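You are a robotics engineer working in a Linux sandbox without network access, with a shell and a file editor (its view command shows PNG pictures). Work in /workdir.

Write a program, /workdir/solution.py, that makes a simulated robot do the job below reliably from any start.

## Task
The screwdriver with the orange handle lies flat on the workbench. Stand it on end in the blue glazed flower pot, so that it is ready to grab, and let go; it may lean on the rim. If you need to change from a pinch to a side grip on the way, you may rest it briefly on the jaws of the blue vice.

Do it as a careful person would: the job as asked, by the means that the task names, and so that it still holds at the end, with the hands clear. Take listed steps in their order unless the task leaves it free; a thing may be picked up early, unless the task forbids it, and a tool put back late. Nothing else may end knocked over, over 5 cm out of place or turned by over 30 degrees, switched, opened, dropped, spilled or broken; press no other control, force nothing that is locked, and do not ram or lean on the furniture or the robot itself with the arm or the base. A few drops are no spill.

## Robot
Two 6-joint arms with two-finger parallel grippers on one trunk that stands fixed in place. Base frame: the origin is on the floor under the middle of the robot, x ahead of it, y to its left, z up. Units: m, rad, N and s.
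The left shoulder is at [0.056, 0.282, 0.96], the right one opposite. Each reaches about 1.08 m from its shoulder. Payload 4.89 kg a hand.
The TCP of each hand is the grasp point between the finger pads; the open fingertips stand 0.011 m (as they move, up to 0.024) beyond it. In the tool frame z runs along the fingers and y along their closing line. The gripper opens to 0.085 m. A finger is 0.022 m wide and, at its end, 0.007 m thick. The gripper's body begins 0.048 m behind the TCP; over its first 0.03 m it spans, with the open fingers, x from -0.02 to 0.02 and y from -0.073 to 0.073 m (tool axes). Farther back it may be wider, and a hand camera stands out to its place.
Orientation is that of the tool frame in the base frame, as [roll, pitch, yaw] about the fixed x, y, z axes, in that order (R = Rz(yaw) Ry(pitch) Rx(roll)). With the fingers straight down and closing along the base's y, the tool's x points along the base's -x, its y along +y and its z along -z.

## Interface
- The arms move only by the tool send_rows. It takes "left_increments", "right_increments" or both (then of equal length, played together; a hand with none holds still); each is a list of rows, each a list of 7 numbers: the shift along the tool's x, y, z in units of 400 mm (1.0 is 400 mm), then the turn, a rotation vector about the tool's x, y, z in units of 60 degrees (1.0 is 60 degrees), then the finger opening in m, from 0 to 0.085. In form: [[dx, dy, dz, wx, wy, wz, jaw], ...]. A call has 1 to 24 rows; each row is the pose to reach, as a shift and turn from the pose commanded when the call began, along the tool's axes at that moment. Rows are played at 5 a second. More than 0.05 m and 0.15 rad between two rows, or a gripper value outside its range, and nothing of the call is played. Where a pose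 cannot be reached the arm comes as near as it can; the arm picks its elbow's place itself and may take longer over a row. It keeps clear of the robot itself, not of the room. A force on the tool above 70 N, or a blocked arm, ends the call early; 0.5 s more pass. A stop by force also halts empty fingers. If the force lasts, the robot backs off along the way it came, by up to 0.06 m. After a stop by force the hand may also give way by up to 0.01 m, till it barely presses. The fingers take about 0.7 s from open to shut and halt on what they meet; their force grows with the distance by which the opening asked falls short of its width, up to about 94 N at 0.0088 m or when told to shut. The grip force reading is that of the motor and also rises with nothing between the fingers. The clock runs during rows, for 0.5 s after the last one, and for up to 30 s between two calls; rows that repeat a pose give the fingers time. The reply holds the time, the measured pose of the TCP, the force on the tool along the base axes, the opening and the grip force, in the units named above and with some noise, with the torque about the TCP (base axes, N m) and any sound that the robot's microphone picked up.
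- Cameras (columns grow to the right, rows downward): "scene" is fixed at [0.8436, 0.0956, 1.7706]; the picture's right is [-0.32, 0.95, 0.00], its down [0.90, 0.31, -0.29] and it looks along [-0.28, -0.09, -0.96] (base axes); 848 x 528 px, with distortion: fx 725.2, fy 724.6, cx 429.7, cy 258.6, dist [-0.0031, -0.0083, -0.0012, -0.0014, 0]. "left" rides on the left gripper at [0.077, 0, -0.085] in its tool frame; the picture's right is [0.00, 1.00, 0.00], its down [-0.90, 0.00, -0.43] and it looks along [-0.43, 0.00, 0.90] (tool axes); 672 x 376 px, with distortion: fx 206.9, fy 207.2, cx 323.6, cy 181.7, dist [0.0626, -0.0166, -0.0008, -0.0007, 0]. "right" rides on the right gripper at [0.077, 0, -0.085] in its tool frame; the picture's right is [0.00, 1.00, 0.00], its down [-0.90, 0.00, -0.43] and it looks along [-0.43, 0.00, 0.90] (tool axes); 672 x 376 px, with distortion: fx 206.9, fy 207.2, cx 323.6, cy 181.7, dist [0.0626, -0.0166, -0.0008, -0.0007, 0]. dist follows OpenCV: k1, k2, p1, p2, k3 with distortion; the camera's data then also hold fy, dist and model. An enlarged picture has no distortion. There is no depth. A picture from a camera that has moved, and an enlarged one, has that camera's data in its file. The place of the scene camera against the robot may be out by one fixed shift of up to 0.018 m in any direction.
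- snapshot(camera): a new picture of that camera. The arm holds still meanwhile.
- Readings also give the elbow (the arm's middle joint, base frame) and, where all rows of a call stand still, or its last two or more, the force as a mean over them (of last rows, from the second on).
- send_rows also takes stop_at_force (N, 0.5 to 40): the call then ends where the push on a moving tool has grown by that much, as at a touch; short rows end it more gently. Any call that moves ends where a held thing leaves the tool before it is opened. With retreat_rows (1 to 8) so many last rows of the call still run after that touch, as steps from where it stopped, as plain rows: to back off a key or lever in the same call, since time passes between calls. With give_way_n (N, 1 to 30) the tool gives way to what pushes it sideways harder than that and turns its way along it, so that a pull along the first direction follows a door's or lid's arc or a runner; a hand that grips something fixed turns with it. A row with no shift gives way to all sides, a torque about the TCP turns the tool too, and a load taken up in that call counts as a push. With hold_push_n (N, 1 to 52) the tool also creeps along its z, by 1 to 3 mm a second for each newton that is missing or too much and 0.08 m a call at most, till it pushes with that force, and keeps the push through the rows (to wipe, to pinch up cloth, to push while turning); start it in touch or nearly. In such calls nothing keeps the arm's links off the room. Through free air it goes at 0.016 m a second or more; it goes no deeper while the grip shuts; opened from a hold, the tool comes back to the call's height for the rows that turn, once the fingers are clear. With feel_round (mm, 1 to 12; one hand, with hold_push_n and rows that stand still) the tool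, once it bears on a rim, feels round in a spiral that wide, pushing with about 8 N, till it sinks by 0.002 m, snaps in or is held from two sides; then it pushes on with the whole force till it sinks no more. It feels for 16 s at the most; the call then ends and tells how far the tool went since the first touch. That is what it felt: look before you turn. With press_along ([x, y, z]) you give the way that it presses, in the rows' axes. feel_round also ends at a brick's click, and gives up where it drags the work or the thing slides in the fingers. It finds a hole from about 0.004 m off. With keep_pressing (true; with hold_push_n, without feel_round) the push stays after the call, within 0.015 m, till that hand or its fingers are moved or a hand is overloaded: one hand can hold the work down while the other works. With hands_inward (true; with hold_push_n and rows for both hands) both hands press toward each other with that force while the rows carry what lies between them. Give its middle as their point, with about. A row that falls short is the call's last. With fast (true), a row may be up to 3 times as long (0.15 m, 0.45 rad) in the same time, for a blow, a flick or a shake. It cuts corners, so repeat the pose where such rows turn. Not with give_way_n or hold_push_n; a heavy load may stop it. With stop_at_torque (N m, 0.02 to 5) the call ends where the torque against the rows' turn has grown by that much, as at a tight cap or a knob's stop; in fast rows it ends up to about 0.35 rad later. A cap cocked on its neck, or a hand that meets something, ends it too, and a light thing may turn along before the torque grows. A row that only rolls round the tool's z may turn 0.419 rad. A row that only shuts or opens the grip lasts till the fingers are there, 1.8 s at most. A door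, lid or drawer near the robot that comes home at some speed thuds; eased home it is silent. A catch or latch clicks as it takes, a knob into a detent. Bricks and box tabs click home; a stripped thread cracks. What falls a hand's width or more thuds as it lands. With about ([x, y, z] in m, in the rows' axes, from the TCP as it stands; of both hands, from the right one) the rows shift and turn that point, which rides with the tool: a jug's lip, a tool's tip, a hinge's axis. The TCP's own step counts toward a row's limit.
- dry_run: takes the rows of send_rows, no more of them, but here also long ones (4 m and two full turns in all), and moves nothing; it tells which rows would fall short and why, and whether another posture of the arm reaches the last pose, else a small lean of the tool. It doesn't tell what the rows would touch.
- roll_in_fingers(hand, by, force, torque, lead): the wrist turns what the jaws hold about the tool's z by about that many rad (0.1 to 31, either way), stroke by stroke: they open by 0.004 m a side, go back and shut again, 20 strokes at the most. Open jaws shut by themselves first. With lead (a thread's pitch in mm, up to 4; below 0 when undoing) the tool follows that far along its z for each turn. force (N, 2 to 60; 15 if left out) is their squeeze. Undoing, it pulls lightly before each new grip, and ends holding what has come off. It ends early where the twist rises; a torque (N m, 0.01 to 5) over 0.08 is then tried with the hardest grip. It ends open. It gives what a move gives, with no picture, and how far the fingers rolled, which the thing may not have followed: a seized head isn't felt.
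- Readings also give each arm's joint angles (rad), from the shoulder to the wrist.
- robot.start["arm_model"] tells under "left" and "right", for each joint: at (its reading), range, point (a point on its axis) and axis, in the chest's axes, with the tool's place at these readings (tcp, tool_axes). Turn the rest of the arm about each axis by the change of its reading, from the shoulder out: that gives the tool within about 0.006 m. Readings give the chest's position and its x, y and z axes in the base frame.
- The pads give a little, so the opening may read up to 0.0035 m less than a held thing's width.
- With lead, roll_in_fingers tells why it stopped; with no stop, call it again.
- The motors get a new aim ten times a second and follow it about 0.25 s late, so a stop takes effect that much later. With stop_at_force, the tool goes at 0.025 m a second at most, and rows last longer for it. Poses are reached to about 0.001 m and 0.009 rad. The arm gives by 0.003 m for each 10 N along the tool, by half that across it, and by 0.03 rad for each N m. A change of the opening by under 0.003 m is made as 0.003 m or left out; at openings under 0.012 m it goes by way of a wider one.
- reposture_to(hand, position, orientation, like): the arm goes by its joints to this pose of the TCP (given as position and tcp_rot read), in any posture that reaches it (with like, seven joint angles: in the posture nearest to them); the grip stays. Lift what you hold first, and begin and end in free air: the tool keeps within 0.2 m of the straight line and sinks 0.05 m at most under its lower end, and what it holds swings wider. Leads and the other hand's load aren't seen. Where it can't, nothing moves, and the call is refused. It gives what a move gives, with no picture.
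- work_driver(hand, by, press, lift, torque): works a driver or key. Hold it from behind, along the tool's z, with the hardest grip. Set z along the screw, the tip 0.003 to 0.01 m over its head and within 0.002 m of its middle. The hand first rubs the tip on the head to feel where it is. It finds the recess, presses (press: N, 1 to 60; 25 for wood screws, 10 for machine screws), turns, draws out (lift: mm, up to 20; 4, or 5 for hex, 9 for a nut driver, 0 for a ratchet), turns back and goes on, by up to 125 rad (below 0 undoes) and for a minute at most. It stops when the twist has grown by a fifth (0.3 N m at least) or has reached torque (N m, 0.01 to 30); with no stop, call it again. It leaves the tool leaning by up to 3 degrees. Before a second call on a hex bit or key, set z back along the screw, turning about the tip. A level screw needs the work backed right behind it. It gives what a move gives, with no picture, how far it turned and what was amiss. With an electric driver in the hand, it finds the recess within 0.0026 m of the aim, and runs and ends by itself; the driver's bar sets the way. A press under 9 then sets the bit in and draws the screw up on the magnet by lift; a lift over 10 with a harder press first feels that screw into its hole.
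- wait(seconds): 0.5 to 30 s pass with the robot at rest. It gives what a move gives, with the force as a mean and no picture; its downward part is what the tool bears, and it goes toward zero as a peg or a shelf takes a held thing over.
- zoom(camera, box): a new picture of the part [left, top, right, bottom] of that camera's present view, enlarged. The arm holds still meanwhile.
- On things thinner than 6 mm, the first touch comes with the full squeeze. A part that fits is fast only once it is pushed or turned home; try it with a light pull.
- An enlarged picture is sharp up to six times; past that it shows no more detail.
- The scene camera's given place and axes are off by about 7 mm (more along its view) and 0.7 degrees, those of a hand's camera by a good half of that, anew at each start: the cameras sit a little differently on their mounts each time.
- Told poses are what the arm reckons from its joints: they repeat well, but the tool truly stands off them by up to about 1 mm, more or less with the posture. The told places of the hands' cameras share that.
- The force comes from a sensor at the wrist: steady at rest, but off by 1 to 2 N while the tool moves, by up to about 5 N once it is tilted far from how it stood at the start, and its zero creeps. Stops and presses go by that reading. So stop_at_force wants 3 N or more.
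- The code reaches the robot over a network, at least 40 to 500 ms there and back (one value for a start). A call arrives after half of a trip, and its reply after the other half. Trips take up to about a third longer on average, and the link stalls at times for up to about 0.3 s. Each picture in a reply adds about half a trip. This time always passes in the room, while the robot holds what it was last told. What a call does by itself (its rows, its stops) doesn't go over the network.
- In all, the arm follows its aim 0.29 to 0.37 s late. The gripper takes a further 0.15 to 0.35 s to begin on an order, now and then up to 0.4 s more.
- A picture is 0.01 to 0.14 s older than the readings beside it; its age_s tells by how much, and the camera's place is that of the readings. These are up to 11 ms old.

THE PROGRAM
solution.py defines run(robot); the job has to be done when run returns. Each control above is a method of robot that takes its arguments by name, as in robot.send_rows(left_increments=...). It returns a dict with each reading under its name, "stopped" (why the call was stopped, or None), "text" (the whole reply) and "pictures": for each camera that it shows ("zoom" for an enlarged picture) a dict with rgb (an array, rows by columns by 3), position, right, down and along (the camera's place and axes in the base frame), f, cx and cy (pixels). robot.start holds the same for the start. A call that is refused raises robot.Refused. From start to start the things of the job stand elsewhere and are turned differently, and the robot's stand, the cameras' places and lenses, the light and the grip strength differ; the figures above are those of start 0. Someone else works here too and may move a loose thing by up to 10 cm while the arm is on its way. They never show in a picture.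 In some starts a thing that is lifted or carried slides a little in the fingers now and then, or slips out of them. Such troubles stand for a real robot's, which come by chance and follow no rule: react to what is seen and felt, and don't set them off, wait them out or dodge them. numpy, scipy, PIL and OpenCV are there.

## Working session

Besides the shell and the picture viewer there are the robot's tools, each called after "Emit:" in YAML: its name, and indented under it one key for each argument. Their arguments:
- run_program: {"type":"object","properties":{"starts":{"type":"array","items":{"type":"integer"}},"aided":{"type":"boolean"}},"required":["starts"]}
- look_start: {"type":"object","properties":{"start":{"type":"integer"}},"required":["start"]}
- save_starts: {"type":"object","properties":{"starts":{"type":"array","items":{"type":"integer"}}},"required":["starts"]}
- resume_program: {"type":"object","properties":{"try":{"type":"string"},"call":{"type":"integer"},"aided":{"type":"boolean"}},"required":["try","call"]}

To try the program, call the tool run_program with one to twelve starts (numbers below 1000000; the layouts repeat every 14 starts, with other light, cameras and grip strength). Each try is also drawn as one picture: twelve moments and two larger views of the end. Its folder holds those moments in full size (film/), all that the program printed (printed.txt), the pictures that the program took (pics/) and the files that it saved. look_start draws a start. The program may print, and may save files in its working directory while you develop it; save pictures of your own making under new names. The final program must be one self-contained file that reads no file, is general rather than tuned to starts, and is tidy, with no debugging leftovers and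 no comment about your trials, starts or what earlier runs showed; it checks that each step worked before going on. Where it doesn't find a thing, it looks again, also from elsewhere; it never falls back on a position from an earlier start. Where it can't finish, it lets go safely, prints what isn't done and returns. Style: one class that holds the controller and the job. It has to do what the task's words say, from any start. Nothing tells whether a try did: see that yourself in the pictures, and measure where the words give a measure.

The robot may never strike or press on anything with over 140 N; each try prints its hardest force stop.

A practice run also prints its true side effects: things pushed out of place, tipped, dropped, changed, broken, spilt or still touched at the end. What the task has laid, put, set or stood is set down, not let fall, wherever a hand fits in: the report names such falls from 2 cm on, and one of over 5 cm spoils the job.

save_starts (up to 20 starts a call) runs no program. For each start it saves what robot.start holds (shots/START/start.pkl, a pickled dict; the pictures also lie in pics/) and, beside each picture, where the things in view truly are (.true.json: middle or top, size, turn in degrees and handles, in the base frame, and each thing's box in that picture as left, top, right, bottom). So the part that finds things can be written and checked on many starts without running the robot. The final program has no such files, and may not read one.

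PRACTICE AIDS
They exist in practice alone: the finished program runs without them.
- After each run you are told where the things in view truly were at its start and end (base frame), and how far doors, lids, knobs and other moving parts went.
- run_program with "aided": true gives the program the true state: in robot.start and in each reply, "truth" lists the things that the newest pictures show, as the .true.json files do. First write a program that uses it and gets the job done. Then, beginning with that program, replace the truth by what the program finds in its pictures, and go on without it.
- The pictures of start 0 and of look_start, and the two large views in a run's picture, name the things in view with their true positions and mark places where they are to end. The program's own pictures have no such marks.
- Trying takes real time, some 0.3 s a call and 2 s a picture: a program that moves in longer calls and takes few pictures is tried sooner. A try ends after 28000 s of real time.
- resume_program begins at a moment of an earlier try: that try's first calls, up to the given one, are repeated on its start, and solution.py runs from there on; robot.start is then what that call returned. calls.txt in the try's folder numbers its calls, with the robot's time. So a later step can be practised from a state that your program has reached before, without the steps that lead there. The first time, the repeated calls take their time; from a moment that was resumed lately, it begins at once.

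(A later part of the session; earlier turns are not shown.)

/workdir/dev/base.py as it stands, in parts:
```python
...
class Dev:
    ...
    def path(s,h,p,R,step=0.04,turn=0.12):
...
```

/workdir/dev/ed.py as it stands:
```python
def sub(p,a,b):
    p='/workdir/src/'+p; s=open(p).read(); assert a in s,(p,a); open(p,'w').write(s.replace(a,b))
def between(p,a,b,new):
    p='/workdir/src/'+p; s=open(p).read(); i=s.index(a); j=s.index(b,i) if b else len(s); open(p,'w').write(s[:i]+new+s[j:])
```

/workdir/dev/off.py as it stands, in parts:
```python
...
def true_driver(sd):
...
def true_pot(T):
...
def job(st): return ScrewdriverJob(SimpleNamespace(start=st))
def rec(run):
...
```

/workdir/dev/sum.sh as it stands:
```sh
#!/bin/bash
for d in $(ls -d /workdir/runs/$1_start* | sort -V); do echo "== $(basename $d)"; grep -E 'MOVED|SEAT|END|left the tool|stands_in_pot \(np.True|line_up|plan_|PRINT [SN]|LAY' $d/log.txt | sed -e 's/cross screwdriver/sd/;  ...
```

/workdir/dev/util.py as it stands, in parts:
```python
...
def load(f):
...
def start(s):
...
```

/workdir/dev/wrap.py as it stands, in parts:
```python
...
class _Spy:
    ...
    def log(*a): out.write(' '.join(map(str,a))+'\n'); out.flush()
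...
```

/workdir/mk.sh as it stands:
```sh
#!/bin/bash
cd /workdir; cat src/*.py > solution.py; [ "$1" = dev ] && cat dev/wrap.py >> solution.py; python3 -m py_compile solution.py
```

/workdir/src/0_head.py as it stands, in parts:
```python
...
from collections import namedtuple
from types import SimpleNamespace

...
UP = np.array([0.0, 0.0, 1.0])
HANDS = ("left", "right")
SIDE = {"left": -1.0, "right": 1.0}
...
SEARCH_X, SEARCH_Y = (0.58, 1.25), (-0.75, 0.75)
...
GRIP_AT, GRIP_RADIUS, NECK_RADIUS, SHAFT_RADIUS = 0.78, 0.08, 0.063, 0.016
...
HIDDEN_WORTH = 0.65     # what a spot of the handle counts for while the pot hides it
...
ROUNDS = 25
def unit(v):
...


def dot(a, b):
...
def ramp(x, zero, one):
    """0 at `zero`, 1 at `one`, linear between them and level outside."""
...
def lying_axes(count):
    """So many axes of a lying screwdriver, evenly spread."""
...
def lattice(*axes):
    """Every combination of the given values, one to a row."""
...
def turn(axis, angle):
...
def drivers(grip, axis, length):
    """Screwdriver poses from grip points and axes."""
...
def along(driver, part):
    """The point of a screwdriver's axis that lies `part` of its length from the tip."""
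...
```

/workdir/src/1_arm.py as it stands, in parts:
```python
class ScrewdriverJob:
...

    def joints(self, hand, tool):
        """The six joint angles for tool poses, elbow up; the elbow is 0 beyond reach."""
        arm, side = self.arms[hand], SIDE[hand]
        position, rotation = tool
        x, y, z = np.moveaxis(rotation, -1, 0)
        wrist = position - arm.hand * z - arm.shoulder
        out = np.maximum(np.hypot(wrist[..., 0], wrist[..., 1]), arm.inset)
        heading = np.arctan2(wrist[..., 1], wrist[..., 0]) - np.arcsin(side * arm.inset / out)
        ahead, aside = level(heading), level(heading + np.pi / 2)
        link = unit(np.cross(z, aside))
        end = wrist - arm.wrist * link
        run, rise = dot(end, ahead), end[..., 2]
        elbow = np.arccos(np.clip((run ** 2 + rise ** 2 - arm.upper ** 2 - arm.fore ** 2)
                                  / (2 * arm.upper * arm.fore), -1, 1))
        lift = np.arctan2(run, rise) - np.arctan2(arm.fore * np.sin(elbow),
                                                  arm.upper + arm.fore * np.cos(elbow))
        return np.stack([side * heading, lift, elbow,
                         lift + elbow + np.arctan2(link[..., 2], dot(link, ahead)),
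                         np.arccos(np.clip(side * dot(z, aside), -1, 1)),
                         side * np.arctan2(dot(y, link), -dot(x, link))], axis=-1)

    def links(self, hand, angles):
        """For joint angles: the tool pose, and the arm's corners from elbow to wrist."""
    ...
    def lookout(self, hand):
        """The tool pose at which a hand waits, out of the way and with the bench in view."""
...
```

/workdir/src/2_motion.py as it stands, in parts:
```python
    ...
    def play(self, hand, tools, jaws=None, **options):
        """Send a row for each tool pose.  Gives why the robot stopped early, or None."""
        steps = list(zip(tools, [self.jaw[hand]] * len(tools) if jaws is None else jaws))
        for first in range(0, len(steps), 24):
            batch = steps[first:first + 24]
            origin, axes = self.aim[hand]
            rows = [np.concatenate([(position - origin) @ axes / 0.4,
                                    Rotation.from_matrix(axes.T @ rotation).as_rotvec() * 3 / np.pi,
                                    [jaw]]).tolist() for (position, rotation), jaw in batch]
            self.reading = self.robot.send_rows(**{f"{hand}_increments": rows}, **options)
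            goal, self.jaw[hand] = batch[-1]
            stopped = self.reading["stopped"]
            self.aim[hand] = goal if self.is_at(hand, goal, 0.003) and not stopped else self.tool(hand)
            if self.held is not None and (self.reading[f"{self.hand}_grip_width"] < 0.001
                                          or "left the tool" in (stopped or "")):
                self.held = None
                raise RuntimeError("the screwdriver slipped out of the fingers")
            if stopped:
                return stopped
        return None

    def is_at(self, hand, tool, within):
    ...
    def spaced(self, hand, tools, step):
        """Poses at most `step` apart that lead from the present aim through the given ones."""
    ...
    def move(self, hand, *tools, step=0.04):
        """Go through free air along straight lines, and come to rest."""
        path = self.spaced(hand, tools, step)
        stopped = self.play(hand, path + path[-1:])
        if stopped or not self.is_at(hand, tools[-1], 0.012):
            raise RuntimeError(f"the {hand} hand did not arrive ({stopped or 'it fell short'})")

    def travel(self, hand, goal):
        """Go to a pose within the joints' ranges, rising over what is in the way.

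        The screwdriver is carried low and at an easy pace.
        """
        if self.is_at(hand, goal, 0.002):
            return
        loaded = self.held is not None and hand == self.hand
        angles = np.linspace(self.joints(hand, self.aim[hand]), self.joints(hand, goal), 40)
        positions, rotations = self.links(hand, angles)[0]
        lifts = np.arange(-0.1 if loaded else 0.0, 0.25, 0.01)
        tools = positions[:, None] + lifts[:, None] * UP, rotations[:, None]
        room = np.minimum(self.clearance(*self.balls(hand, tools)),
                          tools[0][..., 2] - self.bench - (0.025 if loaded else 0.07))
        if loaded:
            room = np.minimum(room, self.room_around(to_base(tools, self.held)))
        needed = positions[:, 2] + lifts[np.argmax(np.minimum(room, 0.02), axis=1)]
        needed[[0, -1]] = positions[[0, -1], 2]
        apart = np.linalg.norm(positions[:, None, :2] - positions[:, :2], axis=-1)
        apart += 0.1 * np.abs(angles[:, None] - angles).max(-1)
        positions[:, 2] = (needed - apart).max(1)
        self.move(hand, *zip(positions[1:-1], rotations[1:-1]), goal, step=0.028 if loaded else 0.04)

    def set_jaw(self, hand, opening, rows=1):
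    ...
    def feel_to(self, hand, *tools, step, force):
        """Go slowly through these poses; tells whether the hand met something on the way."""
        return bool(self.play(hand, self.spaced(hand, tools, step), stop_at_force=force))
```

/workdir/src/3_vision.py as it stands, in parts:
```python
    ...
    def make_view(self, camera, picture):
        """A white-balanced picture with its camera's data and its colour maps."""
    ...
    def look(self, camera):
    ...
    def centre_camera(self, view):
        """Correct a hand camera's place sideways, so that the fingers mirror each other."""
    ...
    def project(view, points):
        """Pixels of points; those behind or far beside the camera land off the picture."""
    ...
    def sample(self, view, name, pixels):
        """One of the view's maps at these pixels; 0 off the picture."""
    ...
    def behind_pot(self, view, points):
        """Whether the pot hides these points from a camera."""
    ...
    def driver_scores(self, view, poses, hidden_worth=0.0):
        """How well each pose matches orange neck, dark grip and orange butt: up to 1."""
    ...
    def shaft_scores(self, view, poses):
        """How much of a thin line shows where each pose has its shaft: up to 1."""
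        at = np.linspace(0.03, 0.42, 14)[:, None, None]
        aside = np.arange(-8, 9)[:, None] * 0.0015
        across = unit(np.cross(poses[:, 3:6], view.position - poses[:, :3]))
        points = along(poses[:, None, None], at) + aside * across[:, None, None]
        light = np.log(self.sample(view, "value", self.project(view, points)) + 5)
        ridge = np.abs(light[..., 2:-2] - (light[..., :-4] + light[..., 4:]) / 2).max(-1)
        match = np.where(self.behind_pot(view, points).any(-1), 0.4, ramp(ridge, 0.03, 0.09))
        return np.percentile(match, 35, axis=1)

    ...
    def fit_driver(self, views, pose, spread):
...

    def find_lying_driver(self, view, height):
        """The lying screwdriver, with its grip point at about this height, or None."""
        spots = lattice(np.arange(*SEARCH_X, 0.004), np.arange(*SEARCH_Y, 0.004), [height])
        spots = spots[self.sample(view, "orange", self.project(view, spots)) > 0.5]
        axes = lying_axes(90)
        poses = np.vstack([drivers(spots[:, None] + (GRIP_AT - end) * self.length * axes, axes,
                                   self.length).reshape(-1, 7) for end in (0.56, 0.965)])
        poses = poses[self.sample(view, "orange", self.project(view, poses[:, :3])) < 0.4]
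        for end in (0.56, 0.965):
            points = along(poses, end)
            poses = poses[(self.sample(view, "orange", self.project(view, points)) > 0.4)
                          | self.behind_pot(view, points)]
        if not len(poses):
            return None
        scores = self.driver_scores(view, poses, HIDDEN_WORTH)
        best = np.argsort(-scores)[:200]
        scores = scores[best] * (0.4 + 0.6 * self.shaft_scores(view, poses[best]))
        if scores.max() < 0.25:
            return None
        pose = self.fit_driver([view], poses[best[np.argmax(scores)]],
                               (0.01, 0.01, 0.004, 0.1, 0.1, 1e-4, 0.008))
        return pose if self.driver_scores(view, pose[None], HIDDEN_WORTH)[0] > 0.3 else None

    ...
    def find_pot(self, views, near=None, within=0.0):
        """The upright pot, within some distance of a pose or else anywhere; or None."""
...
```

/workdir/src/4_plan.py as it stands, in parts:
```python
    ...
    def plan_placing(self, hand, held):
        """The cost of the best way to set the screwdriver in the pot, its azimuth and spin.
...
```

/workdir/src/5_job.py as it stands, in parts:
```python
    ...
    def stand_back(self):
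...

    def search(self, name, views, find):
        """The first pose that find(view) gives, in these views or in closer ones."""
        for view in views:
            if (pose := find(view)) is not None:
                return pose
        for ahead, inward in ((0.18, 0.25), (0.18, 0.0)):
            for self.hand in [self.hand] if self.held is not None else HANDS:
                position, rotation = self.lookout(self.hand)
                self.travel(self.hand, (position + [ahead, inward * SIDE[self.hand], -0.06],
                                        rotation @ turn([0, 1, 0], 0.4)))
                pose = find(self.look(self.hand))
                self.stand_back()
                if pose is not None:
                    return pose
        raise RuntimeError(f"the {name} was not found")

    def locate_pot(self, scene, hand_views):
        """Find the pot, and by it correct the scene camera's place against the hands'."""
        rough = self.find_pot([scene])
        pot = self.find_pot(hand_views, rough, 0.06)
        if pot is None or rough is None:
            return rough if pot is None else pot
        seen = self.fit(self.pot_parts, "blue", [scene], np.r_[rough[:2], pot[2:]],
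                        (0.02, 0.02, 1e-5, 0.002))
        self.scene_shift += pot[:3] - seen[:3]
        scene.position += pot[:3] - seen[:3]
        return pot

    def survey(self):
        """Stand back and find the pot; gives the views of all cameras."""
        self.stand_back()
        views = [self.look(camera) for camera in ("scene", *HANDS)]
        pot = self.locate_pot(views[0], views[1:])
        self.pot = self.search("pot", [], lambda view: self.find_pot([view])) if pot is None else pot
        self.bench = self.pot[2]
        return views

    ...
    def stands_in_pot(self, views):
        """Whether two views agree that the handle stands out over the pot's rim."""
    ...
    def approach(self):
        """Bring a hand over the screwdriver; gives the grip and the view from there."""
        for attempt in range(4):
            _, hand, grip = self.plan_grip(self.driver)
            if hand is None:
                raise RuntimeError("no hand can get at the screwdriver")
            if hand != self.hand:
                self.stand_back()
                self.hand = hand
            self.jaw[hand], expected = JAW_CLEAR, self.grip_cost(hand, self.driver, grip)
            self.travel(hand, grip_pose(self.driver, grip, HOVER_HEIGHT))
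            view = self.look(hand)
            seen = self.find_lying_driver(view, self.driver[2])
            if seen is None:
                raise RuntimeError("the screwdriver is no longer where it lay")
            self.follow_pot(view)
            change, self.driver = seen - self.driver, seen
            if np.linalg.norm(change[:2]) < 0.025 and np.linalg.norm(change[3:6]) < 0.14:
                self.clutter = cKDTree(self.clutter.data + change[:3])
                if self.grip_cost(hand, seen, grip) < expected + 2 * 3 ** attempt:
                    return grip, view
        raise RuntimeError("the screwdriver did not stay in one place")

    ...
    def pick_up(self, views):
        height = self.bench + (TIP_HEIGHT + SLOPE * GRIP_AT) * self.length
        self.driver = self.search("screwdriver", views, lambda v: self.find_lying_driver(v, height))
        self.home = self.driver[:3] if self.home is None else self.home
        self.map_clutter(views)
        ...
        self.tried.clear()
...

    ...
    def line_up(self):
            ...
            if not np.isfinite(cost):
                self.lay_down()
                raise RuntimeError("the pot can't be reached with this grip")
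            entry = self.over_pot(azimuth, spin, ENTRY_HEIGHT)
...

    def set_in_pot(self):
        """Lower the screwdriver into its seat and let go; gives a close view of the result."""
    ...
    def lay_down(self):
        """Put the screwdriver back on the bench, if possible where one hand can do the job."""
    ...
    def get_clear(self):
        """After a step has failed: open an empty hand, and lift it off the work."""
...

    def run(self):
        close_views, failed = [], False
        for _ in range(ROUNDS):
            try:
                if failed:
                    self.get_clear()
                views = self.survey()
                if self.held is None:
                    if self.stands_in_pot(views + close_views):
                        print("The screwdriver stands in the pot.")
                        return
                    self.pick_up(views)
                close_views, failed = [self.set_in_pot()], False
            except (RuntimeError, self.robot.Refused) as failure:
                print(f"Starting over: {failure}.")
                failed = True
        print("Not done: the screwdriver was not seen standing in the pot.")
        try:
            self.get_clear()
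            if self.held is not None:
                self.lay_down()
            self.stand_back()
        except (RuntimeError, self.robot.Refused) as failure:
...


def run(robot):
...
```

View /workdir/my/m.png

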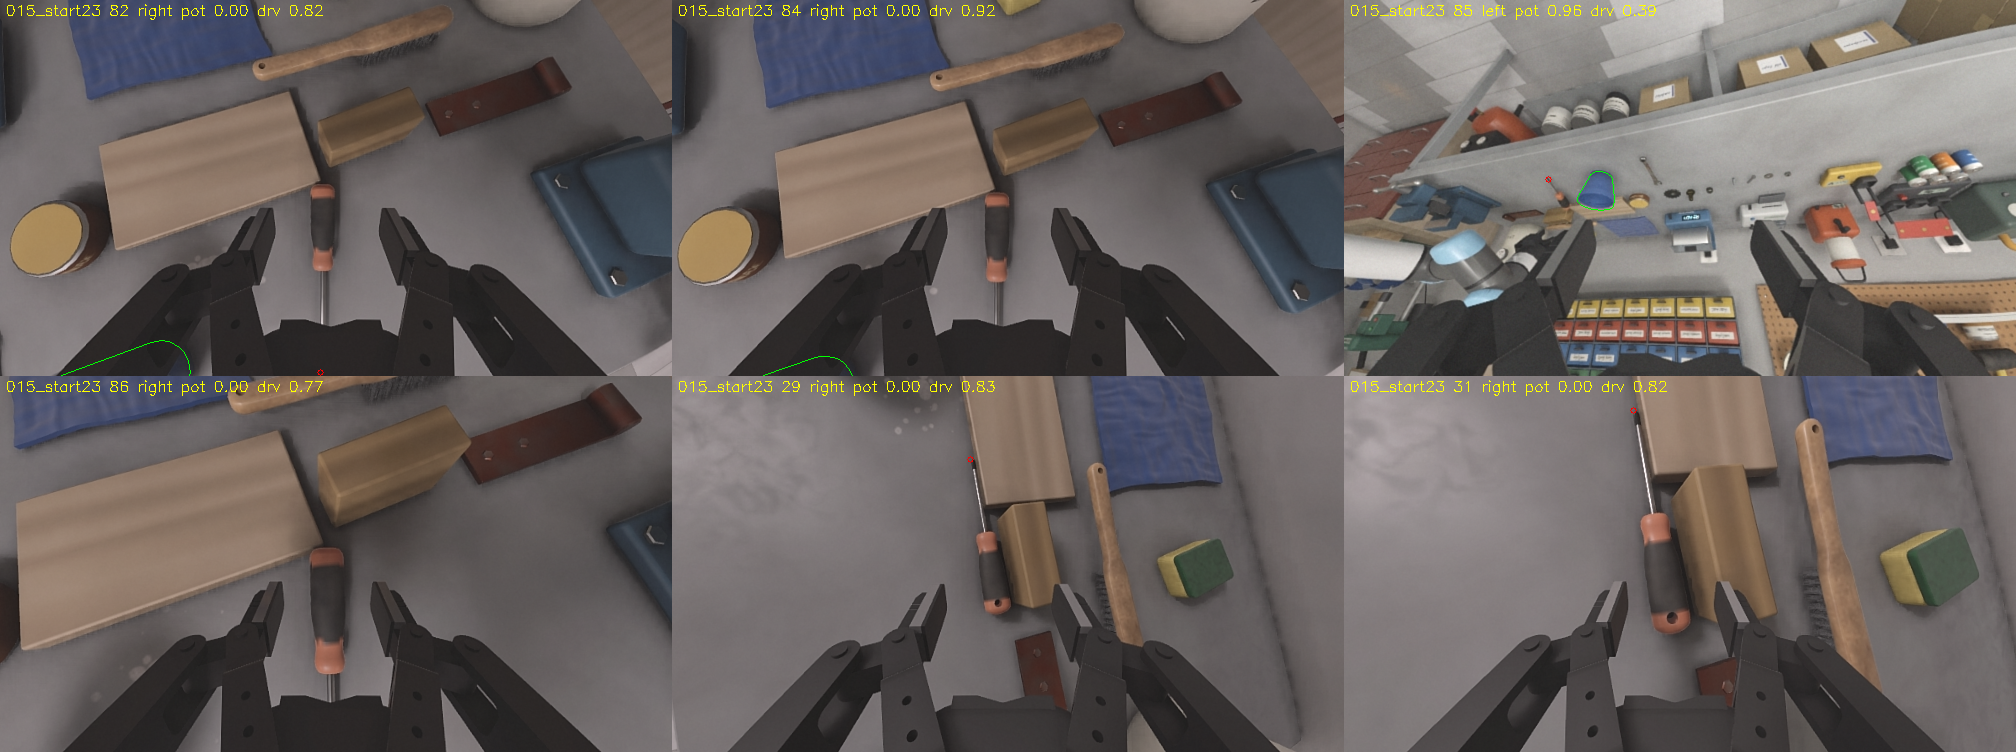

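```bash
cd /workdir/dev && cat tv.py util.py; cat > tf.py <<'E'
from off import *
from multiprocessing import Pool
import collections
# find_lying_driver on every recorded picture with the screwdriver lying
def go(run):
    D=rec(run); J=job(D['start']); out=[]
    for i,r in enumerate(D['rec']):
        J.reading=r['r']; v=J.make_view(r['cam'],r['pic'])
        if r['cam'] in HANDS and r['cam'] not in J.side_shift: J.centre_camera(v)
        if r['held'] or 'cross screwdriver' not in r['T'] or 'blue pot' not in r['T']: continue
        kind='survey' if 'survey' in r['where'] or '<listcomp>' in r['where'] else 'approach' if r['where'][0]=='approach' else None
        t=true_driver(r['T']['cross screwdriver']); J.pot=true_pot(r['T'])
        if kind is None or t[5]>.3: continue
        d=J.find_lying_driver(v,t[2])
        res='miss' if d is None else 'false' if np.linalg.norm((d-t)[:2])>.04 else 'rev' if d[3:6]@t[3:6]<0 else 'ok'
        s=None
        if res=='ok':
            rv=drivers(along(d,.745),unit(d[3:6]*[-1,-1,1]),d[6]); P=np.array([d,rv]); s=J.shaft_scores(v,P)
        out.append((run,i,kind+'_'+('scene' if r['cam']=='scene' else 'hand'),res,s))
    return out
cv2.setNumThreads(1)
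A=sum(Pool(2).map(go,sys.argv[1:]),[])
print(collections.Counter((a[2],a[3]) for a in A))
print([a[:4] for a in A if a[3] in('rev','false')]); print([a[:3] for a in A if a[3]=='miss' and a[2]!='survey_hand'])
for k in ('survey_scene','survey_hand','approach_hand'):
    S=np.array([a[4] for a in A if a[2]==k and a[3]=='ok']); print(k,np.percentile(S[:,0],[0,5,25,50]),np.percentile(S[:,1],[50,75,95,100]),np.percentile(S[:,0]-S[:,1],[0,2,5,25]))
E
R=$(cd ../runs; ls -d 011_* 012_* 014_* 015_*); time python3 tf.py $R
```

```text
import sys,time; sys.path.insert(0,'dev')
from util import *
src=open('src/0_head.py').read()+"class V:\n    def __init__(self):\n        self.cast={};self.orange_hue=(20,14);self.scene_shift=np.zeros(3);self.length=LENGTH_SEED;self.bench=BENCH_SEED\n"+open('src/3_vision.py').read()
exec(src)
def true_driver(sd):
    a=unit(np.array(sd['handles'][0])-sd['centre'])
    if sd['tilt']==0: a=-level(np.radians(sd['yaw']))
    L=sd['size'][0]; return drivers(np.array(sd['centre'])+a*L*(GRIP_AT-.5),a,L)
def true_pot(T):
    t=T['blue pot']; R=T['glazed flower pot']['size'][0]/2 if 'glazed flower pot' in T else t['size'][0]*1.06
    return np.array([t['top'][0],t['top'][1],t['top'][2]-0.005,R])
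if __name__=='__main__':
  np.set_printoptions(suppress=True,linewidth=200); A=[]
  for s in range(int(sys.argv[1]),int(sys.argv[2])):
    st,T=start(s); v=V(); t=time.time()
    view=v.make_view('scene',st['pictures']['scene'])
    p=v.pot=v.find_pot([view]); t1=time.time(); d=v.find_lying_driver(view,0.895); td=true_driver(T['cross screwdriver']); tp=true_pot(T)
    if d is None or p is None: print(s,'MISSING',d,p); continue
    ang=np.degrees(np.arccos(np.clip(d[3:6]@td[3:6],-1,1)))
    rev=drivers(along(d,0.70),-d[3:6],d[6])
    hue=np.median(v.sample(view,'hue',v.project(view,along(d,np.array([.52,.54,.56,.95,.96])[:,None]))))
    row=[np.linalg.norm((d-td)[:2])*1000,ang,np.linalg.norm((p-tp)[:2])*1000,np.linalg.norm((p-tp)[:2]-(d-td)[:2])*1000,v.driver_scores(view,d[None])[0],v.shaft_scores(view,d[None])[0],v.shaft_scores(view,rev[None])[0],v.pot_scores(view,p[None])[0],hue,t1-t,time.time()-t1]
    A.append(row)
    if row[0]>45 or ang>4 or row[2]>45: print(s,np.round(row,2))
    # false positives once the true things are painted out
    for nm,P in (('orange',np.concatenate(v.driver_parts(d,UP))),('blue',v.pot_parts(p*[1,1,1,1.1])[0])):
        cv2.fillConvexPoly(getattr(view,nm),cv2.convexHull(v.project(view,P).astype('i4')),0)
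    d=v.find_lying_driver(view,0.895); p=v.find_pot([view])
    if d is not None: print(s,'false driver',d.round(2),v.driver_scores(view,d[None]))
    if p is not None: print(s,'false pot',p.round(3),v.pot_scores(view,p[None]))
  print('derr ang perr rel dscore shaft revshaft pscore hue t t'); print(np.percentile(A,[0,10,50,90,100],axis=0).round(2))
import json,cv2,numpy as np,pickle
def load(f):
    f=f.replace('.png','')
    pic={k:(np.array(v) if isinstance(v,list) else v) for k,v in json.load(open(f+'.json')).items()}
    pic['rgb']=cv2.imread(f+'.png')[...,::-1].copy()
    return pic
def start(s):
    st=pickle.load(open(f'/workdir/shots/{s}/start.pkl','rb')); d={}
    for k in (s,s%14):
      for c in ['scene','left','right']:
        for t in json.load(open(f'/workdir/shots/{k}/pics/000_{c}.true.json'))['things']: d.setdefault(t['name'],t)
    return st,d
Counter({('survey_hand', 'ok'): 131, ('survey_scene', 'ok'): 90, ('approach_hand', 'ok'): 74, ('survey_hand', 'miss'): 49, ('survey_hand', 'rev'): 12, ('survey_scene', 'false'): 9, ('survey_hand', 'false'): 8, ('approach_hand', 'miss'): 8, ('approach_hand', 'rev'): 4, ('approach_hand', 'false'): 3, ('survey_scene', 'miss'): 1})
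[('011_start11', 1, 'survey_hand', 'rev'), ('011_start5', 7, 'survey_hand', 'false'), ('011_start8', 10, 'survey_hand', 'rev'), ('011_start8', 17, 'survey_hand', 'rev'), ('011_start8', 24, 'survey_hand', 'rev'), ('011_start8', 31, 'survey_hand', 'rev'), ('011_start8', 32, 'approach_hand', 'false'), ('011_start8', 37, 'survey_hand', 'rev'), ('011_start8', 44, 'survey_hand', 'rev'), ('011_start8', 51, 'survey_hand', 'rev'), ('011_start8', 58, 'survey_hand', 'rev'), ('012_start15', 14, 'survey_scene', 'false'), ('012_start15', 16, 'survey_hand', 'false'), ('012_start15', 21, 'survey_scene', 'false'), ('012_start15', 22, 'survey_hand', 'false'), ('012_start15', 28, 'survey_scene', 'false'), ('012_start15', 30, 'survey_hand', 'false'), ('012_start15', 32, 'survey_scene', 'false'), ('012_start15', 35, 'approach_hand', 'false'), ('012_start15', 36, 'survey_scene', 'false'), ('012_start15', 38, 'survey_hand', 'false'), ('012_start15', 40, 'survey_scene', 'false'), ('012_start15', 42, 'survey_hand', 'false'), ('012_start15', 44, 'survey_scene', 'false'), ('012_start15', 46, 'survey_hand', 'false'), ('012_start15', 51, 'survey_scene', 'false'), ('012_start15', 54, 'approach_hand', 'false'), ('012_start15', 55, 'survey_scene', 'false'), ('012_start23', 13, 'survey_hand', 'false'), ('015_start23', 18, 'survey_hand', 'rev'), ('015_start23', 27, 'survey_hand', 'rev'), ('015_start23', 33, 'survey_hand', 'rev'), ('015_start23', 82, 'approach_hand', 'rev'), ('015_start23', 84, 'approach_hand', 'rev'), ('015_start23', 93, 'approach_hand', 'rev'), ('015_start23', 95, 'approach_hand', 'rev')]
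[('011_start12', 5, 'survey_scene'), ('011_start8', 34, 'approach_hand'), ('012_start15', 20, 'approach_hand'), ('012_start15', 27, 'approach_hand'), ('012_start15', 31, 'approach_hand'), ('012_start15', 39, 'approach_hand'), ('012_start15', 43, 'approach_hand'), ('012_start15', 50, 'approach_hand'), ('012_start15', 58, 'approach_hand')]
survey_scene [0.226 0.976 1.    1.   ] [0.  0.  0.4 0.4] [0.226 0.502 0.6   1.   ]
survey_hand [0.    0.141 0.398 0.409] [0.    0.    0.209 0.825] [-0.261  0.     0.112  0.373]
approach_hand [0.541 0.983 1.    1.   ] [0.    0.    0.318 0.758] [0.242 0.389 0.62  1.   ]
real	1m52.468s
user	3m28.399s
sys	0m9.051s
```

```bash
cd /workdir/dev && python3 - <<'E'
from ed import *
between('3_vision.py','        light = np.log(self.sample(view, "value", self.project(view, points)) + 5)\n        ridge','    @staticmethod\n    def driver_parts','''        value = self.sample(view, "value", self.project(view, points))
        light = np.log(value + 5)
        rise = light[..., 2:] - light[..., :-2]
        ridge = np.sqrt(np.maximum(-rise[..., 2:] * rise[..., :-2], 0)).max(-1)
        hidden = (self.behind_pot(view, points).any(-1)
                  | (value.max(-1) < 0.5 * np.median(view.value)))
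        return np.percentile(np.where(hidden, 0.4, ramp(ridge, 0.02, 0.08)), 35, axis=1)

''')
E
R=$(cd ../runs; ls -d 011_* 012_* 014_* 015_*); time python3 tf.py $R;  python3 mv.py 012_start15:14,20,35,32 011_start5:7 011_start8:32 011_start12:5 012_start23:13 011_start8:34
```

```text
Counter({('survey_hand', 'ok'): 133, ('survey_scene', 'ok'): 90, ('approach_hand', 'ok'): 75, ('survey_hand', 'miss'): 55, ('survey_hand', 'rev'): 10, ('survey_scene', 'false'): 9, ('approach_hand', 'miss'): 9, ('approach_hand', 'rev'): 3, ('approach_hand', 'false'): 2, ('survey_hand', 'false'): 2, ('survey_scene', 'miss'): 1})
[('011_start11', 1, 'survey_hand', 'rev'), ('011_start8', 10, 'survey_hand', 'rev'), ('011_start8', 17, 'survey_hand', 'rev'), ('011_start8', 24, 'survey_hand', 'rev'), ('011_start8', 31, 'survey_hand', 'rev'), ('011_start8', 32, 'approach_hand', 'false'), ('011_start8', 34, 'approach_hand', 'false'), ('011_start8', 37, 'survey_hand', 'rev'), ('011_start8', 44, 'survey_hand', 'rev'), ('011_start8', 51, 'survey_hand', 'rev'), ('011_start8', 58, 'survey_hand', 'rev'), ('012_start15', 14, 'survey_scene', 'false'), ('012_start15', 21, 'survey_scene', 'false'), ('012_start15', 22, 'survey_hand', 'false'), ('012_start15', 28, 'survey_scene', 'false'), ('012_start15', 32, 'survey_scene', 'false'), ('012_start15', 36, 'survey_scene', 'false'), ('012_start15', 40, 'survey_scene', 'false'), ('012_start15', 44, 'survey_scene', 'false'), ('012_start15', 51, 'survey_scene', 'false'), ('012_start15', 55, 'survey_scene', 'false'), ('012_start23', 13, 'survey_hand', 'false'), ('015_start23', 18, 'survey_hand', 'rev'), ('015_start23', 82, 'approach_hand', 'rev'), ('015_start23', 84, 'approach_hand', 'rev'), ('015_start23', 93, 'approach_hand', 'rev')]
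[('011_start12', 5, 'survey_scene'), ('012_start15', 20, 'approach_hand'), ('012_start15', 27, 'approach_hand'), ('012_start15', 31, 'approach_hand'), ('012_start15', 35, 'approach_hand'), ('012_start15', 39, 'approach_hand'), ('012_start15', 43, 'approach_hand'), ('012_start15', 50, 'approach_hand'), ('012_start15', 54, 'approach_hand'), ('012_start15', 58, 'approach_hand')]
survey_scene [0.371 0.469 1.    1.   ] [0.  0.  0.4 0.4] [-0.029  0.393  0.469  0.702]
survey_hand [0.001 0.068 0.281 0.4  ] [0.    0.    0.032 0.4  ] [-0.127 -0.029  0.039  0.251]
approach_hand [0.4   0.648 1.    1.   ] [0.    0.281 0.4   0.423] [-0.007  0.251  0.458  0.695]
real	1m46.639s
user	3m19.241s
sys	0m7.352s
```

View /workdir/my/m.png

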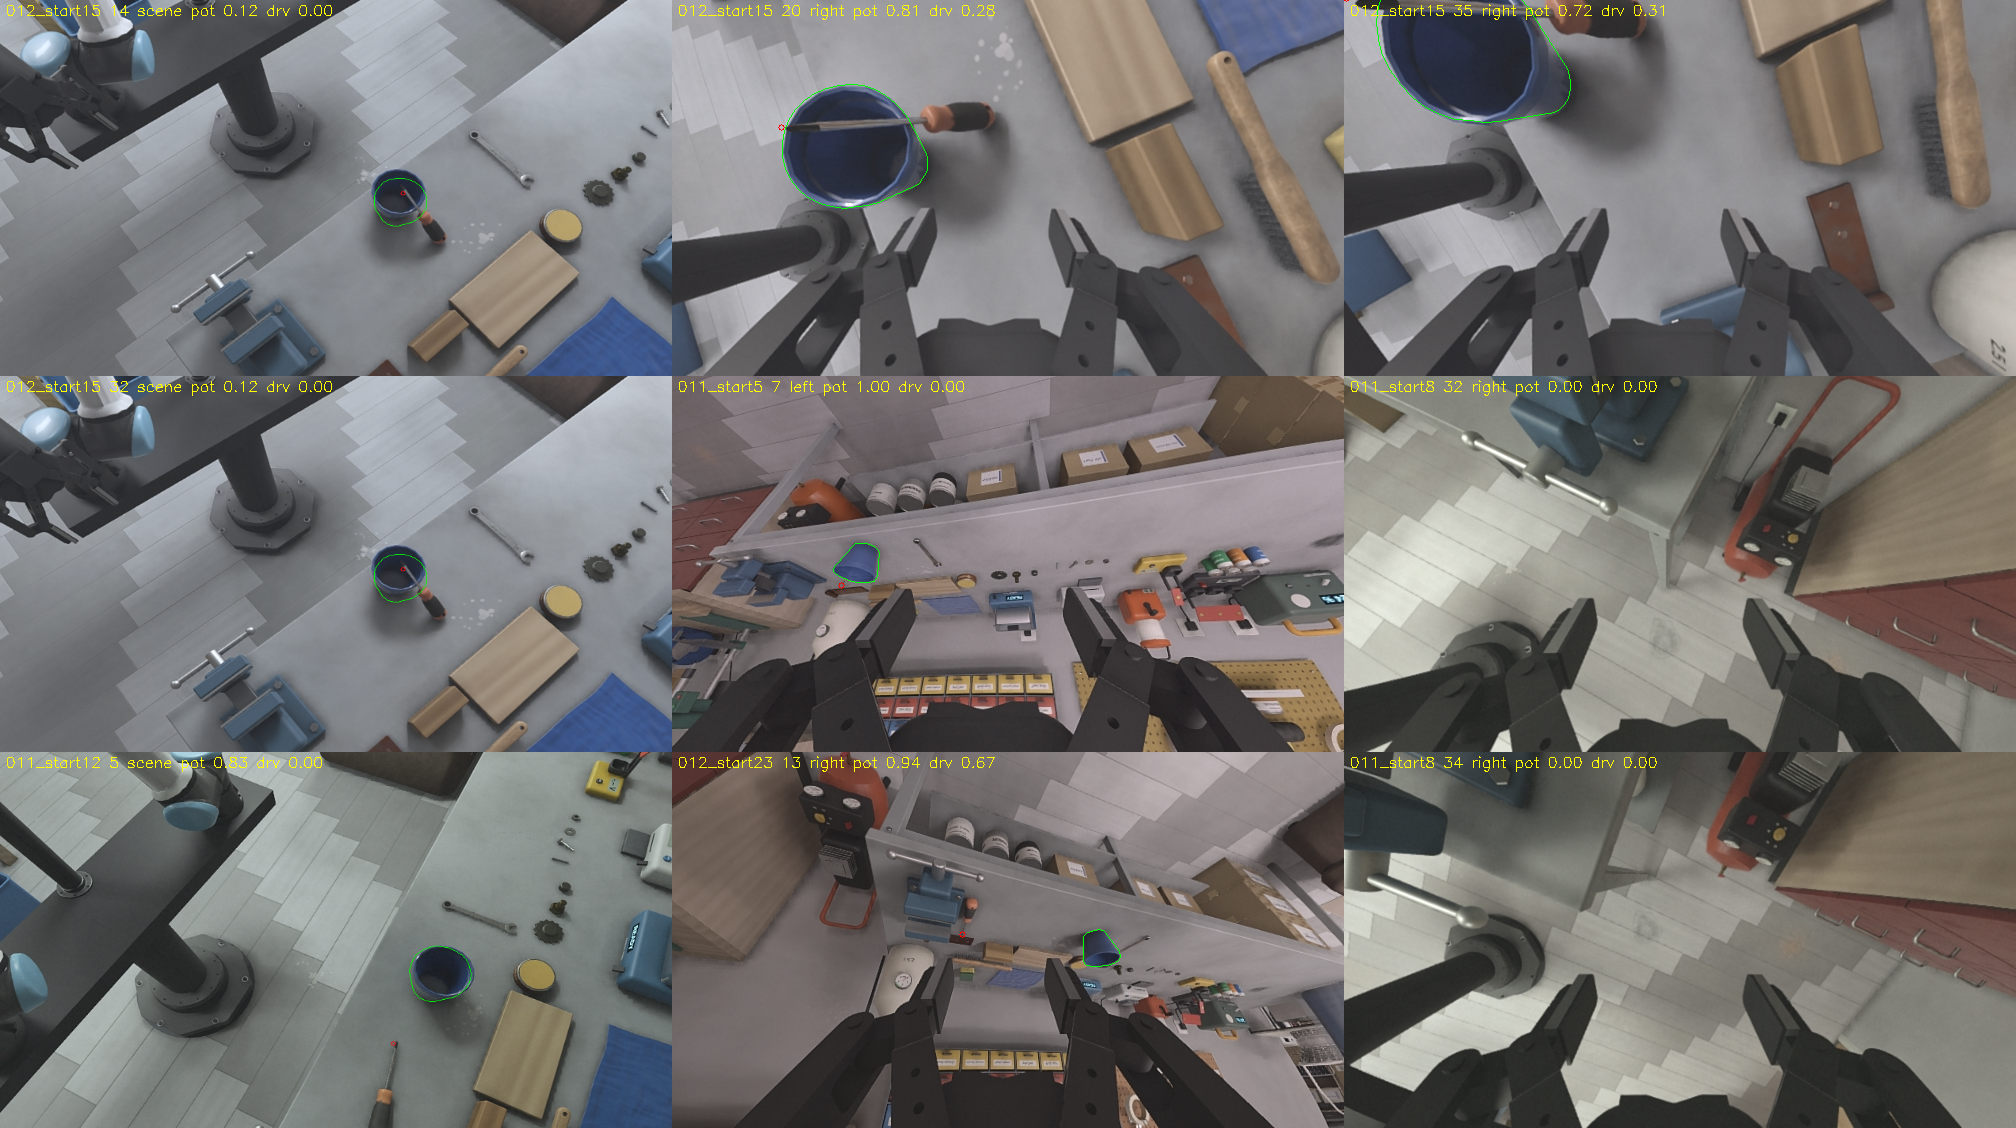

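```bash
cd /workdir/dev && python3 - <<'E'
from ed import *
sub('3_vision.py','''        hidden = (self.behind_pot(view, points).any(-1)
                  | (value.max(-1) < 0.5 * np.median(view.value)))
        return np.percentile(np.where(hidden, 0.4, ramp(ridge, 0.02, 0.08)), 35, axis=1)
''','''        shown = ~self.behind_pot(view, points).any(-1) & (value.max(-1) > np.median(view.value) / 2)
        return ((dot(shown, ramp(ridge, 0.02, 0.07)) + 1.2) / (shown.sum(1) + 2)) ** 2
''')
sub('3_vision.py','at = np.linspace(0.03, 0.42, 14)','at = np.linspace(0.03, 0.45, 15)')
between('3_vision.py','    def find_lying_driver','    @staticmethod\n    def pot_parts','''    def best_lying_pose(self, view, height, expected):
        """The score and the pose of what in this view looks most like the lying screwdriver."""
        spots = lattice(np.arange(*SEARCH_X, 0.004), np.arange(*SEARCH_Y, 0.004), [height])
        spots = spots[self.sample(view, "orange", self.project(view, spots)) > 0.5]
        axes = lying_axes(90)
        poses = np.vstack([drivers(spots[:, None] + (GRIP_AT - end) * self.length * axes, axes,
                                   self.length).reshape(-1, 7) for end in (0.56, 0.965)])
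        poses = poses[self.sample(view, "orange", self.project(view, poses[:, :3])) < 0.4]
        for end in (0.56, 0.965):
            points = along(poses, end)
            poses = poses[(self.sample(view, "orange", self.project(view, points)) > 0.4)
                          | self.behind_pot(view, points)]
        if not len(poses):
            return 0.0, None
        scores = self.driver_scores(view, poses, HIDDEN_WORTH)
        best = np.argsort(-scores)[:200]
        poses = poses[best]
        scores = (scores[best] * (0.4 + 0.6 * self.shaft_scores(view, poses))
                  * np.where(poses[:, 3:6] @ expected < 0, 0.8, 1.0))
        return scores.max(), poses[np.argmax(scores)]

    def find_lying_driver(self, views, height, expected=UP):
        """The lying screwdriver, with its grip point at about this height, or None.

        Where its two ends are hard to tell apart, the `expected` axis decides.
        """
        score, pose, view = max(((*self.best_lying_pose(view, height, expected), view)
                                 for view in views), key=lambda option: option[0])
        if score < 0.25:
            return None
        pose = self.fit_driver([view], pose, (0.01, 0.01, 0.004, 0.1, 0.1, 1e-4, 0.008))
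        return pose if self.driver_scores(view, pose[None], HIDDEN_WORTH)[0] > 0.3 else None

''')
between('5_job.py','    def search','    def locate_pot','''    def search(self, name, find):
        """The pose that find(views) gives once a hand has come closer to the bench."""
        for inward in (0.25, 0.0):
            for hand in [self.hand] if self.held is not None else HANDS:
                self.hand, (position, rotation) = hand, self.lookout(hand)
                self.travel(hand, (position + [0.18, inward * SIDE[hand], -0.06],
                                   rotation @ turn([0, 1, 0], 0.4)))
                pose = find([self.look(hand)])
                self.stand_back()
                if pose is not None:
                    return pose
        raise RuntimeError(f"the {name} was not found")

''')
sub('5_job.py','self.search("pot", [], lambda view: self.find_pot([view]))','self.search("pot", self.find_pot)')
sub('5_job.py','''        self.driver = self.search("screwdriver", views, lambda v: self.find_lying_driver(v, height))
''','''        find = partial(self.find_lying_driver, height=height)
        seen = find(views)
        self.driver = self.search("screwdriver", find) if seen is None else seen
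''')
sub('5_job.py','self.find_lying_driver(view, self.driver[2])','self.find_lying_driver([view], self.driver[2], self.driver[3:6])')
sub('0_head.py','from types import','from functools import partial\nfrom types import')
E
sed -i 's/d=J.find_lying_driver(v,t\[2\])/d=J.find_lying_driver([v],t[2]); sc=J.best_lying_pose(v,t[2],UP)[0]/; s/res,s))/res,s,sc))/; s/t\[5\]>.3/abs(t[5])>.3/; s/a\[:4\] for a in A if a\[3\] in/a[:4]+(round(float(a[5]),2),) for a in A if a[3] in/' tf.py
cat >> tf.py <<'E'
for k in ('survey_scene','survey_hand','approach_hand'): print(k,np.percentile([a[5] for a in A if a[2]==k and a[3]=='ok'],[0,5,25,50,95]))
E
R=$(cd ../runs; ls -d 011_* 012_* 014_* 015_*); time python3 tf.py $R
```

```text
Counter({('survey_hand', 'ok'): 127, ('survey_scene', 'ok'): 90, ('approach_hand', 'ok'): 78, ('survey_hand', 'miss'): 45, ('survey_hand', 'rev'): 9, ('survey_scene', 'miss'): 1, ('approach_hand', 'miss'): 1, ('approach_hand', 'false'): 1, ('survey_hand', 'false'): 1})
[('011_start8', 10, 'survey_hand', 'rev', 0.39), ('011_start8', 17, 'survey_hand', 'rev', 0.38), ('011_start8', 24, 'survey_hand', 'rev', 0.38), ('011_start8', 31, 'survey_hand', 'rev', 0.36), ('011_start8', 34, 'approach_hand', 'false', 0.32), ('011_start8', 37, 'survey_hand', 'rev', 0.41), ('011_start8', 44, 'survey_hand', 'rev', 0.37), ('011_start8', 51, 'survey_hand', 'rev', 0.38), ('011_start8', 58, 'survey_hand', 'rev', 0.38), ('012_start23', 13, 'survey_hand', 'false', 0.31), ('015_start23', 18, 'survey_hand', 'rev', 0.6)]
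[('011_start12', 5, 'survey_scene'), ('011_start8', 32, 'approach_hand')]
survey_scene [0.421 0.591 0.732 0.874] [0.013 0.031 0.52  0.793] [0.061 0.109 0.151 0.628]
survey_hand [0.028 0.101 0.258 0.36 ] [0.036 0.072 0.192 0.36 ] [-0.111  0.021  0.058  0.184]
approach_hand [0.557 0.611 0.834 0.896] [0.032 0.087 0.389 0.503] [0.357 0.377 0.469 0.717]
survey_scene [0.468 0.568 0.831 0.909 0.945]
survey_hand [0.26  0.302 0.369 0.454 0.844]
approach_hand [0.326 0.452 0.671 0.86  0.945]
real	3m18.311s
user	6m7.099s
sys	0m14.058s
```

```bash
cd /workdir/dev && python3 - <<'E'
from ed import *
sub('1_arm.py','''    def joints(self, hand, tool):
        """The six joint angles for tool poses, elbow up; the elbow is 0 beyond reach."""''','''    def joints(self, hand, tool, least_bend=0.0):
        """The six joint angles for tool poses, elbow up; beyond reach it keeps `least_bend`."""''')
sub('1_arm.py','/ (2 * arm.upper * arm.fore), -1, 1))','/ (2 * arm.upper * arm.fore), -1, np.cos(least_bend)))')
sub('2_motion.py','''        self.move(hand, *zip(positions[1:-1], rotations[1:-1]), goal, step=0.028 if loaded else 0.04)
''','''        angles = self.joints(hand, (positions[1:-1], rotations[1:-1]), least_bend=0.2)
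        self.move(hand, *zip(*self.links(hand, angles)[0]), goal, step=0.028 if loaded else 0.04)
''')
sub('2_motion.py','''            if stopped:
                return stopped
        return None
''','''            if stopped or not self.is_at(hand, goal, 0.012):
                return stopped or "it fell short"
        return None
''')
sub('2_motion.py','''        stopped = self.play(hand, path + path[-1:])
        if stopped or not self.is_at(hand, tools[-1], 0.012):
            raise RuntimeError(f"the {hand} hand did not arrive ({stopped or 'it fell short'})")
''','''        if stopped := self.play(hand, path + path[-1:]):
            raise RuntimeError(f"the {hand} hand did not arrive ({stopped})")
''')
sub('2_motion.py','''        return bool(self.play(hand, self.spaced(hand, tools, step), stop_at_force=force))
''','''        stopped = self.play(hand, self.spaced(hand, tools, step), stop_at_force=force)
        if stopped and "force on the tool" not in stopped:
            raise RuntimeError(f"the {hand} hand could not go on ({stopped})")
        return bool(stopped)
''')
E
cd ../runs; cat 0*/log.txt | grep -oE 'stopped in row [0-9]+ \([a-z]+ hand\): .*' | sed -E 's/stopped in row [0-9]+ \([a-z]+ hand\): //; s/\{.*//' | sort | uniq -c; python3 - <<'E'
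import pickle
s=pickle.load(open('/workdir/shots/0/start.pkl','rb')); print(s['arm_model']['left']['range'])
E
```

```text
     80 TOUCH 
      1 the arm was blocked (forearm on something outside) 
     16 the held thing left the tool 
      3 the held thing left the tool; the commanded pose is now the measured one).
[[-2.96706, 2.96706], [-1.65806, 1.95477], [0.0, 0.0], [0.03491, 2.86234], [-1.15192, 4.76475], [-2.96706, 2.96706], [-3.05433, 3.05433]]
```

```bash
cd /workdir/dev && python3 - <<'E'
from ed import *
sub('2_motion.py','"force on the tool" not in','"force on the tool changed" not in')
sub('5_job.py','for hand in [self.hand] if self.held is not None else HANDS:','for hand in HANDS:')
sub('5_job.py','''                self.lay_down()
                raise RuntimeError("the pot can't''','''                raise RuntimeError("the pot can't''')
between('5_job.py','    def run(self):','        print("Not done','''    def run(self):
        close_views, failures = [], 0
        for _ in range(ROUNDS):
            try:
                if failures:
                    self.get_clear()
                if self.held is None:
                    views = self.survey()
                    if self.stands_in_pot(views + close_views):
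                        print("The screwdriver stands in the pot.")
                        return
                    close_views, failures = [], 0
                    self.pick_up(views)
                if failures < 3 and np.isfinite(self.plan_placing(self.hand, self.held)[0]):
                    close_views = [self.set_in_pot()]
                else:
                    self.lay_down()
                failures = 0
            except (RuntimeError, self.robot.Refused) as failure:
                print(f"Trying again: {failure}.")
                failures += 1
''')
E
sed -i 's/PRINT \[SN\]/PRINT (Tr|N)/; s/PRINT Starting over/PRINT Trying again/' sum.sh; cd ..; ./mk.sh dev
```

```text
(no output)
```

Emit:
resume_program:
  try: "012_start13"
  call: 12
  aided: true

```text
start 13: the program ran to its end; ended at 489 s after 193 calls; force stops 0; side effects: none; picture: runs/016_start13/film.png
truly, at the start (base frame, m): cross screwdriver middle [0.912, -0.152, 0.895], turned 4.0 degrees; blue pot top [0.919, -0.05, 0.885], turned -93.0 degrees; bench vice handle middle [0.764, -0.326, 0.935], turned to 0.0 degrees (shut 0.0, open 360.0); bench vice jaw middle [0.813, -0.321, 0.961], slid to 0.0 (shut -0.02, open 0.052)
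truly, at the end (base frame, m): cross screwdriver middle [0.995, -0.118, 0.895], turned 7.0 degrees; blue pot top [0.915, -0.054, 0.885], turned -93.0 degrees; bench vice handle middle [0.764, -0.326, 0.935], turned to 0.0 degrees (shut 0.0, open 360.0); bench vice jaw middle [0.813, -0.321, 0.961], slid to 0.0 (shut -0.02, open 0.052)
truly, parts that move: bench vice handle turns from 0 (shut) to 360 (open) degrees: 0 at the start, 0 to 0 on the way, 0 at the end; bench vice jaw slides from -20 (shut) to 52 (open) mm: 0 at the start, 0 to 0 on the way, 0 at the end; garden pressure sprayer relief button slides from 0 (shut) to 6 (open) mm: -0 at the start, -0 to -0 on the way, -0 at the end
Trying again: the hand met something over the screwdriver.
Trying again: the hand met something over the screwdriver.
Trying again: the hand met something over the screwdriver.
Trying again: the hand met something over the screwdriver.
Trying again: no hand can get at the screwdriver.
Trying again: no hand can get at the screwdriver.
Trying again: no hand can get at the screwdriver.
Trying again: no hand can get at the screwdriver.
Trying again: no hand can get at the screwdriver.
Trying again: no hand can get at the screwdriver.
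Trying again: no hand can get at the screwdriver.
Trying again: no hand can get at the screwdriver.
Trying again: no hand can get at the screwdriver.
Trying again: no hand can get at the screwdriver.
Trying again: no hand can get at the screwdriver.
Trying again: no hand can get at the screwdriver.
Trying again: no hand can get at the screwdriver.
Trying again: no hand can get at the screwdriver.
Trying again: no hand can get at the screwdriver.
Trying again: no hand can get at the screwdriver.
Trying again: no hand can get at the screwdriver.
Trying again: no hand can get at the screwdriver.
Trying again: no hand can get at the screwdriver.
Trying again: no hand can get at the screwdriver.
Trying again: no hand can get at the screwdriver.
Not done: the screwdriver was not seen standing in the pot.
```

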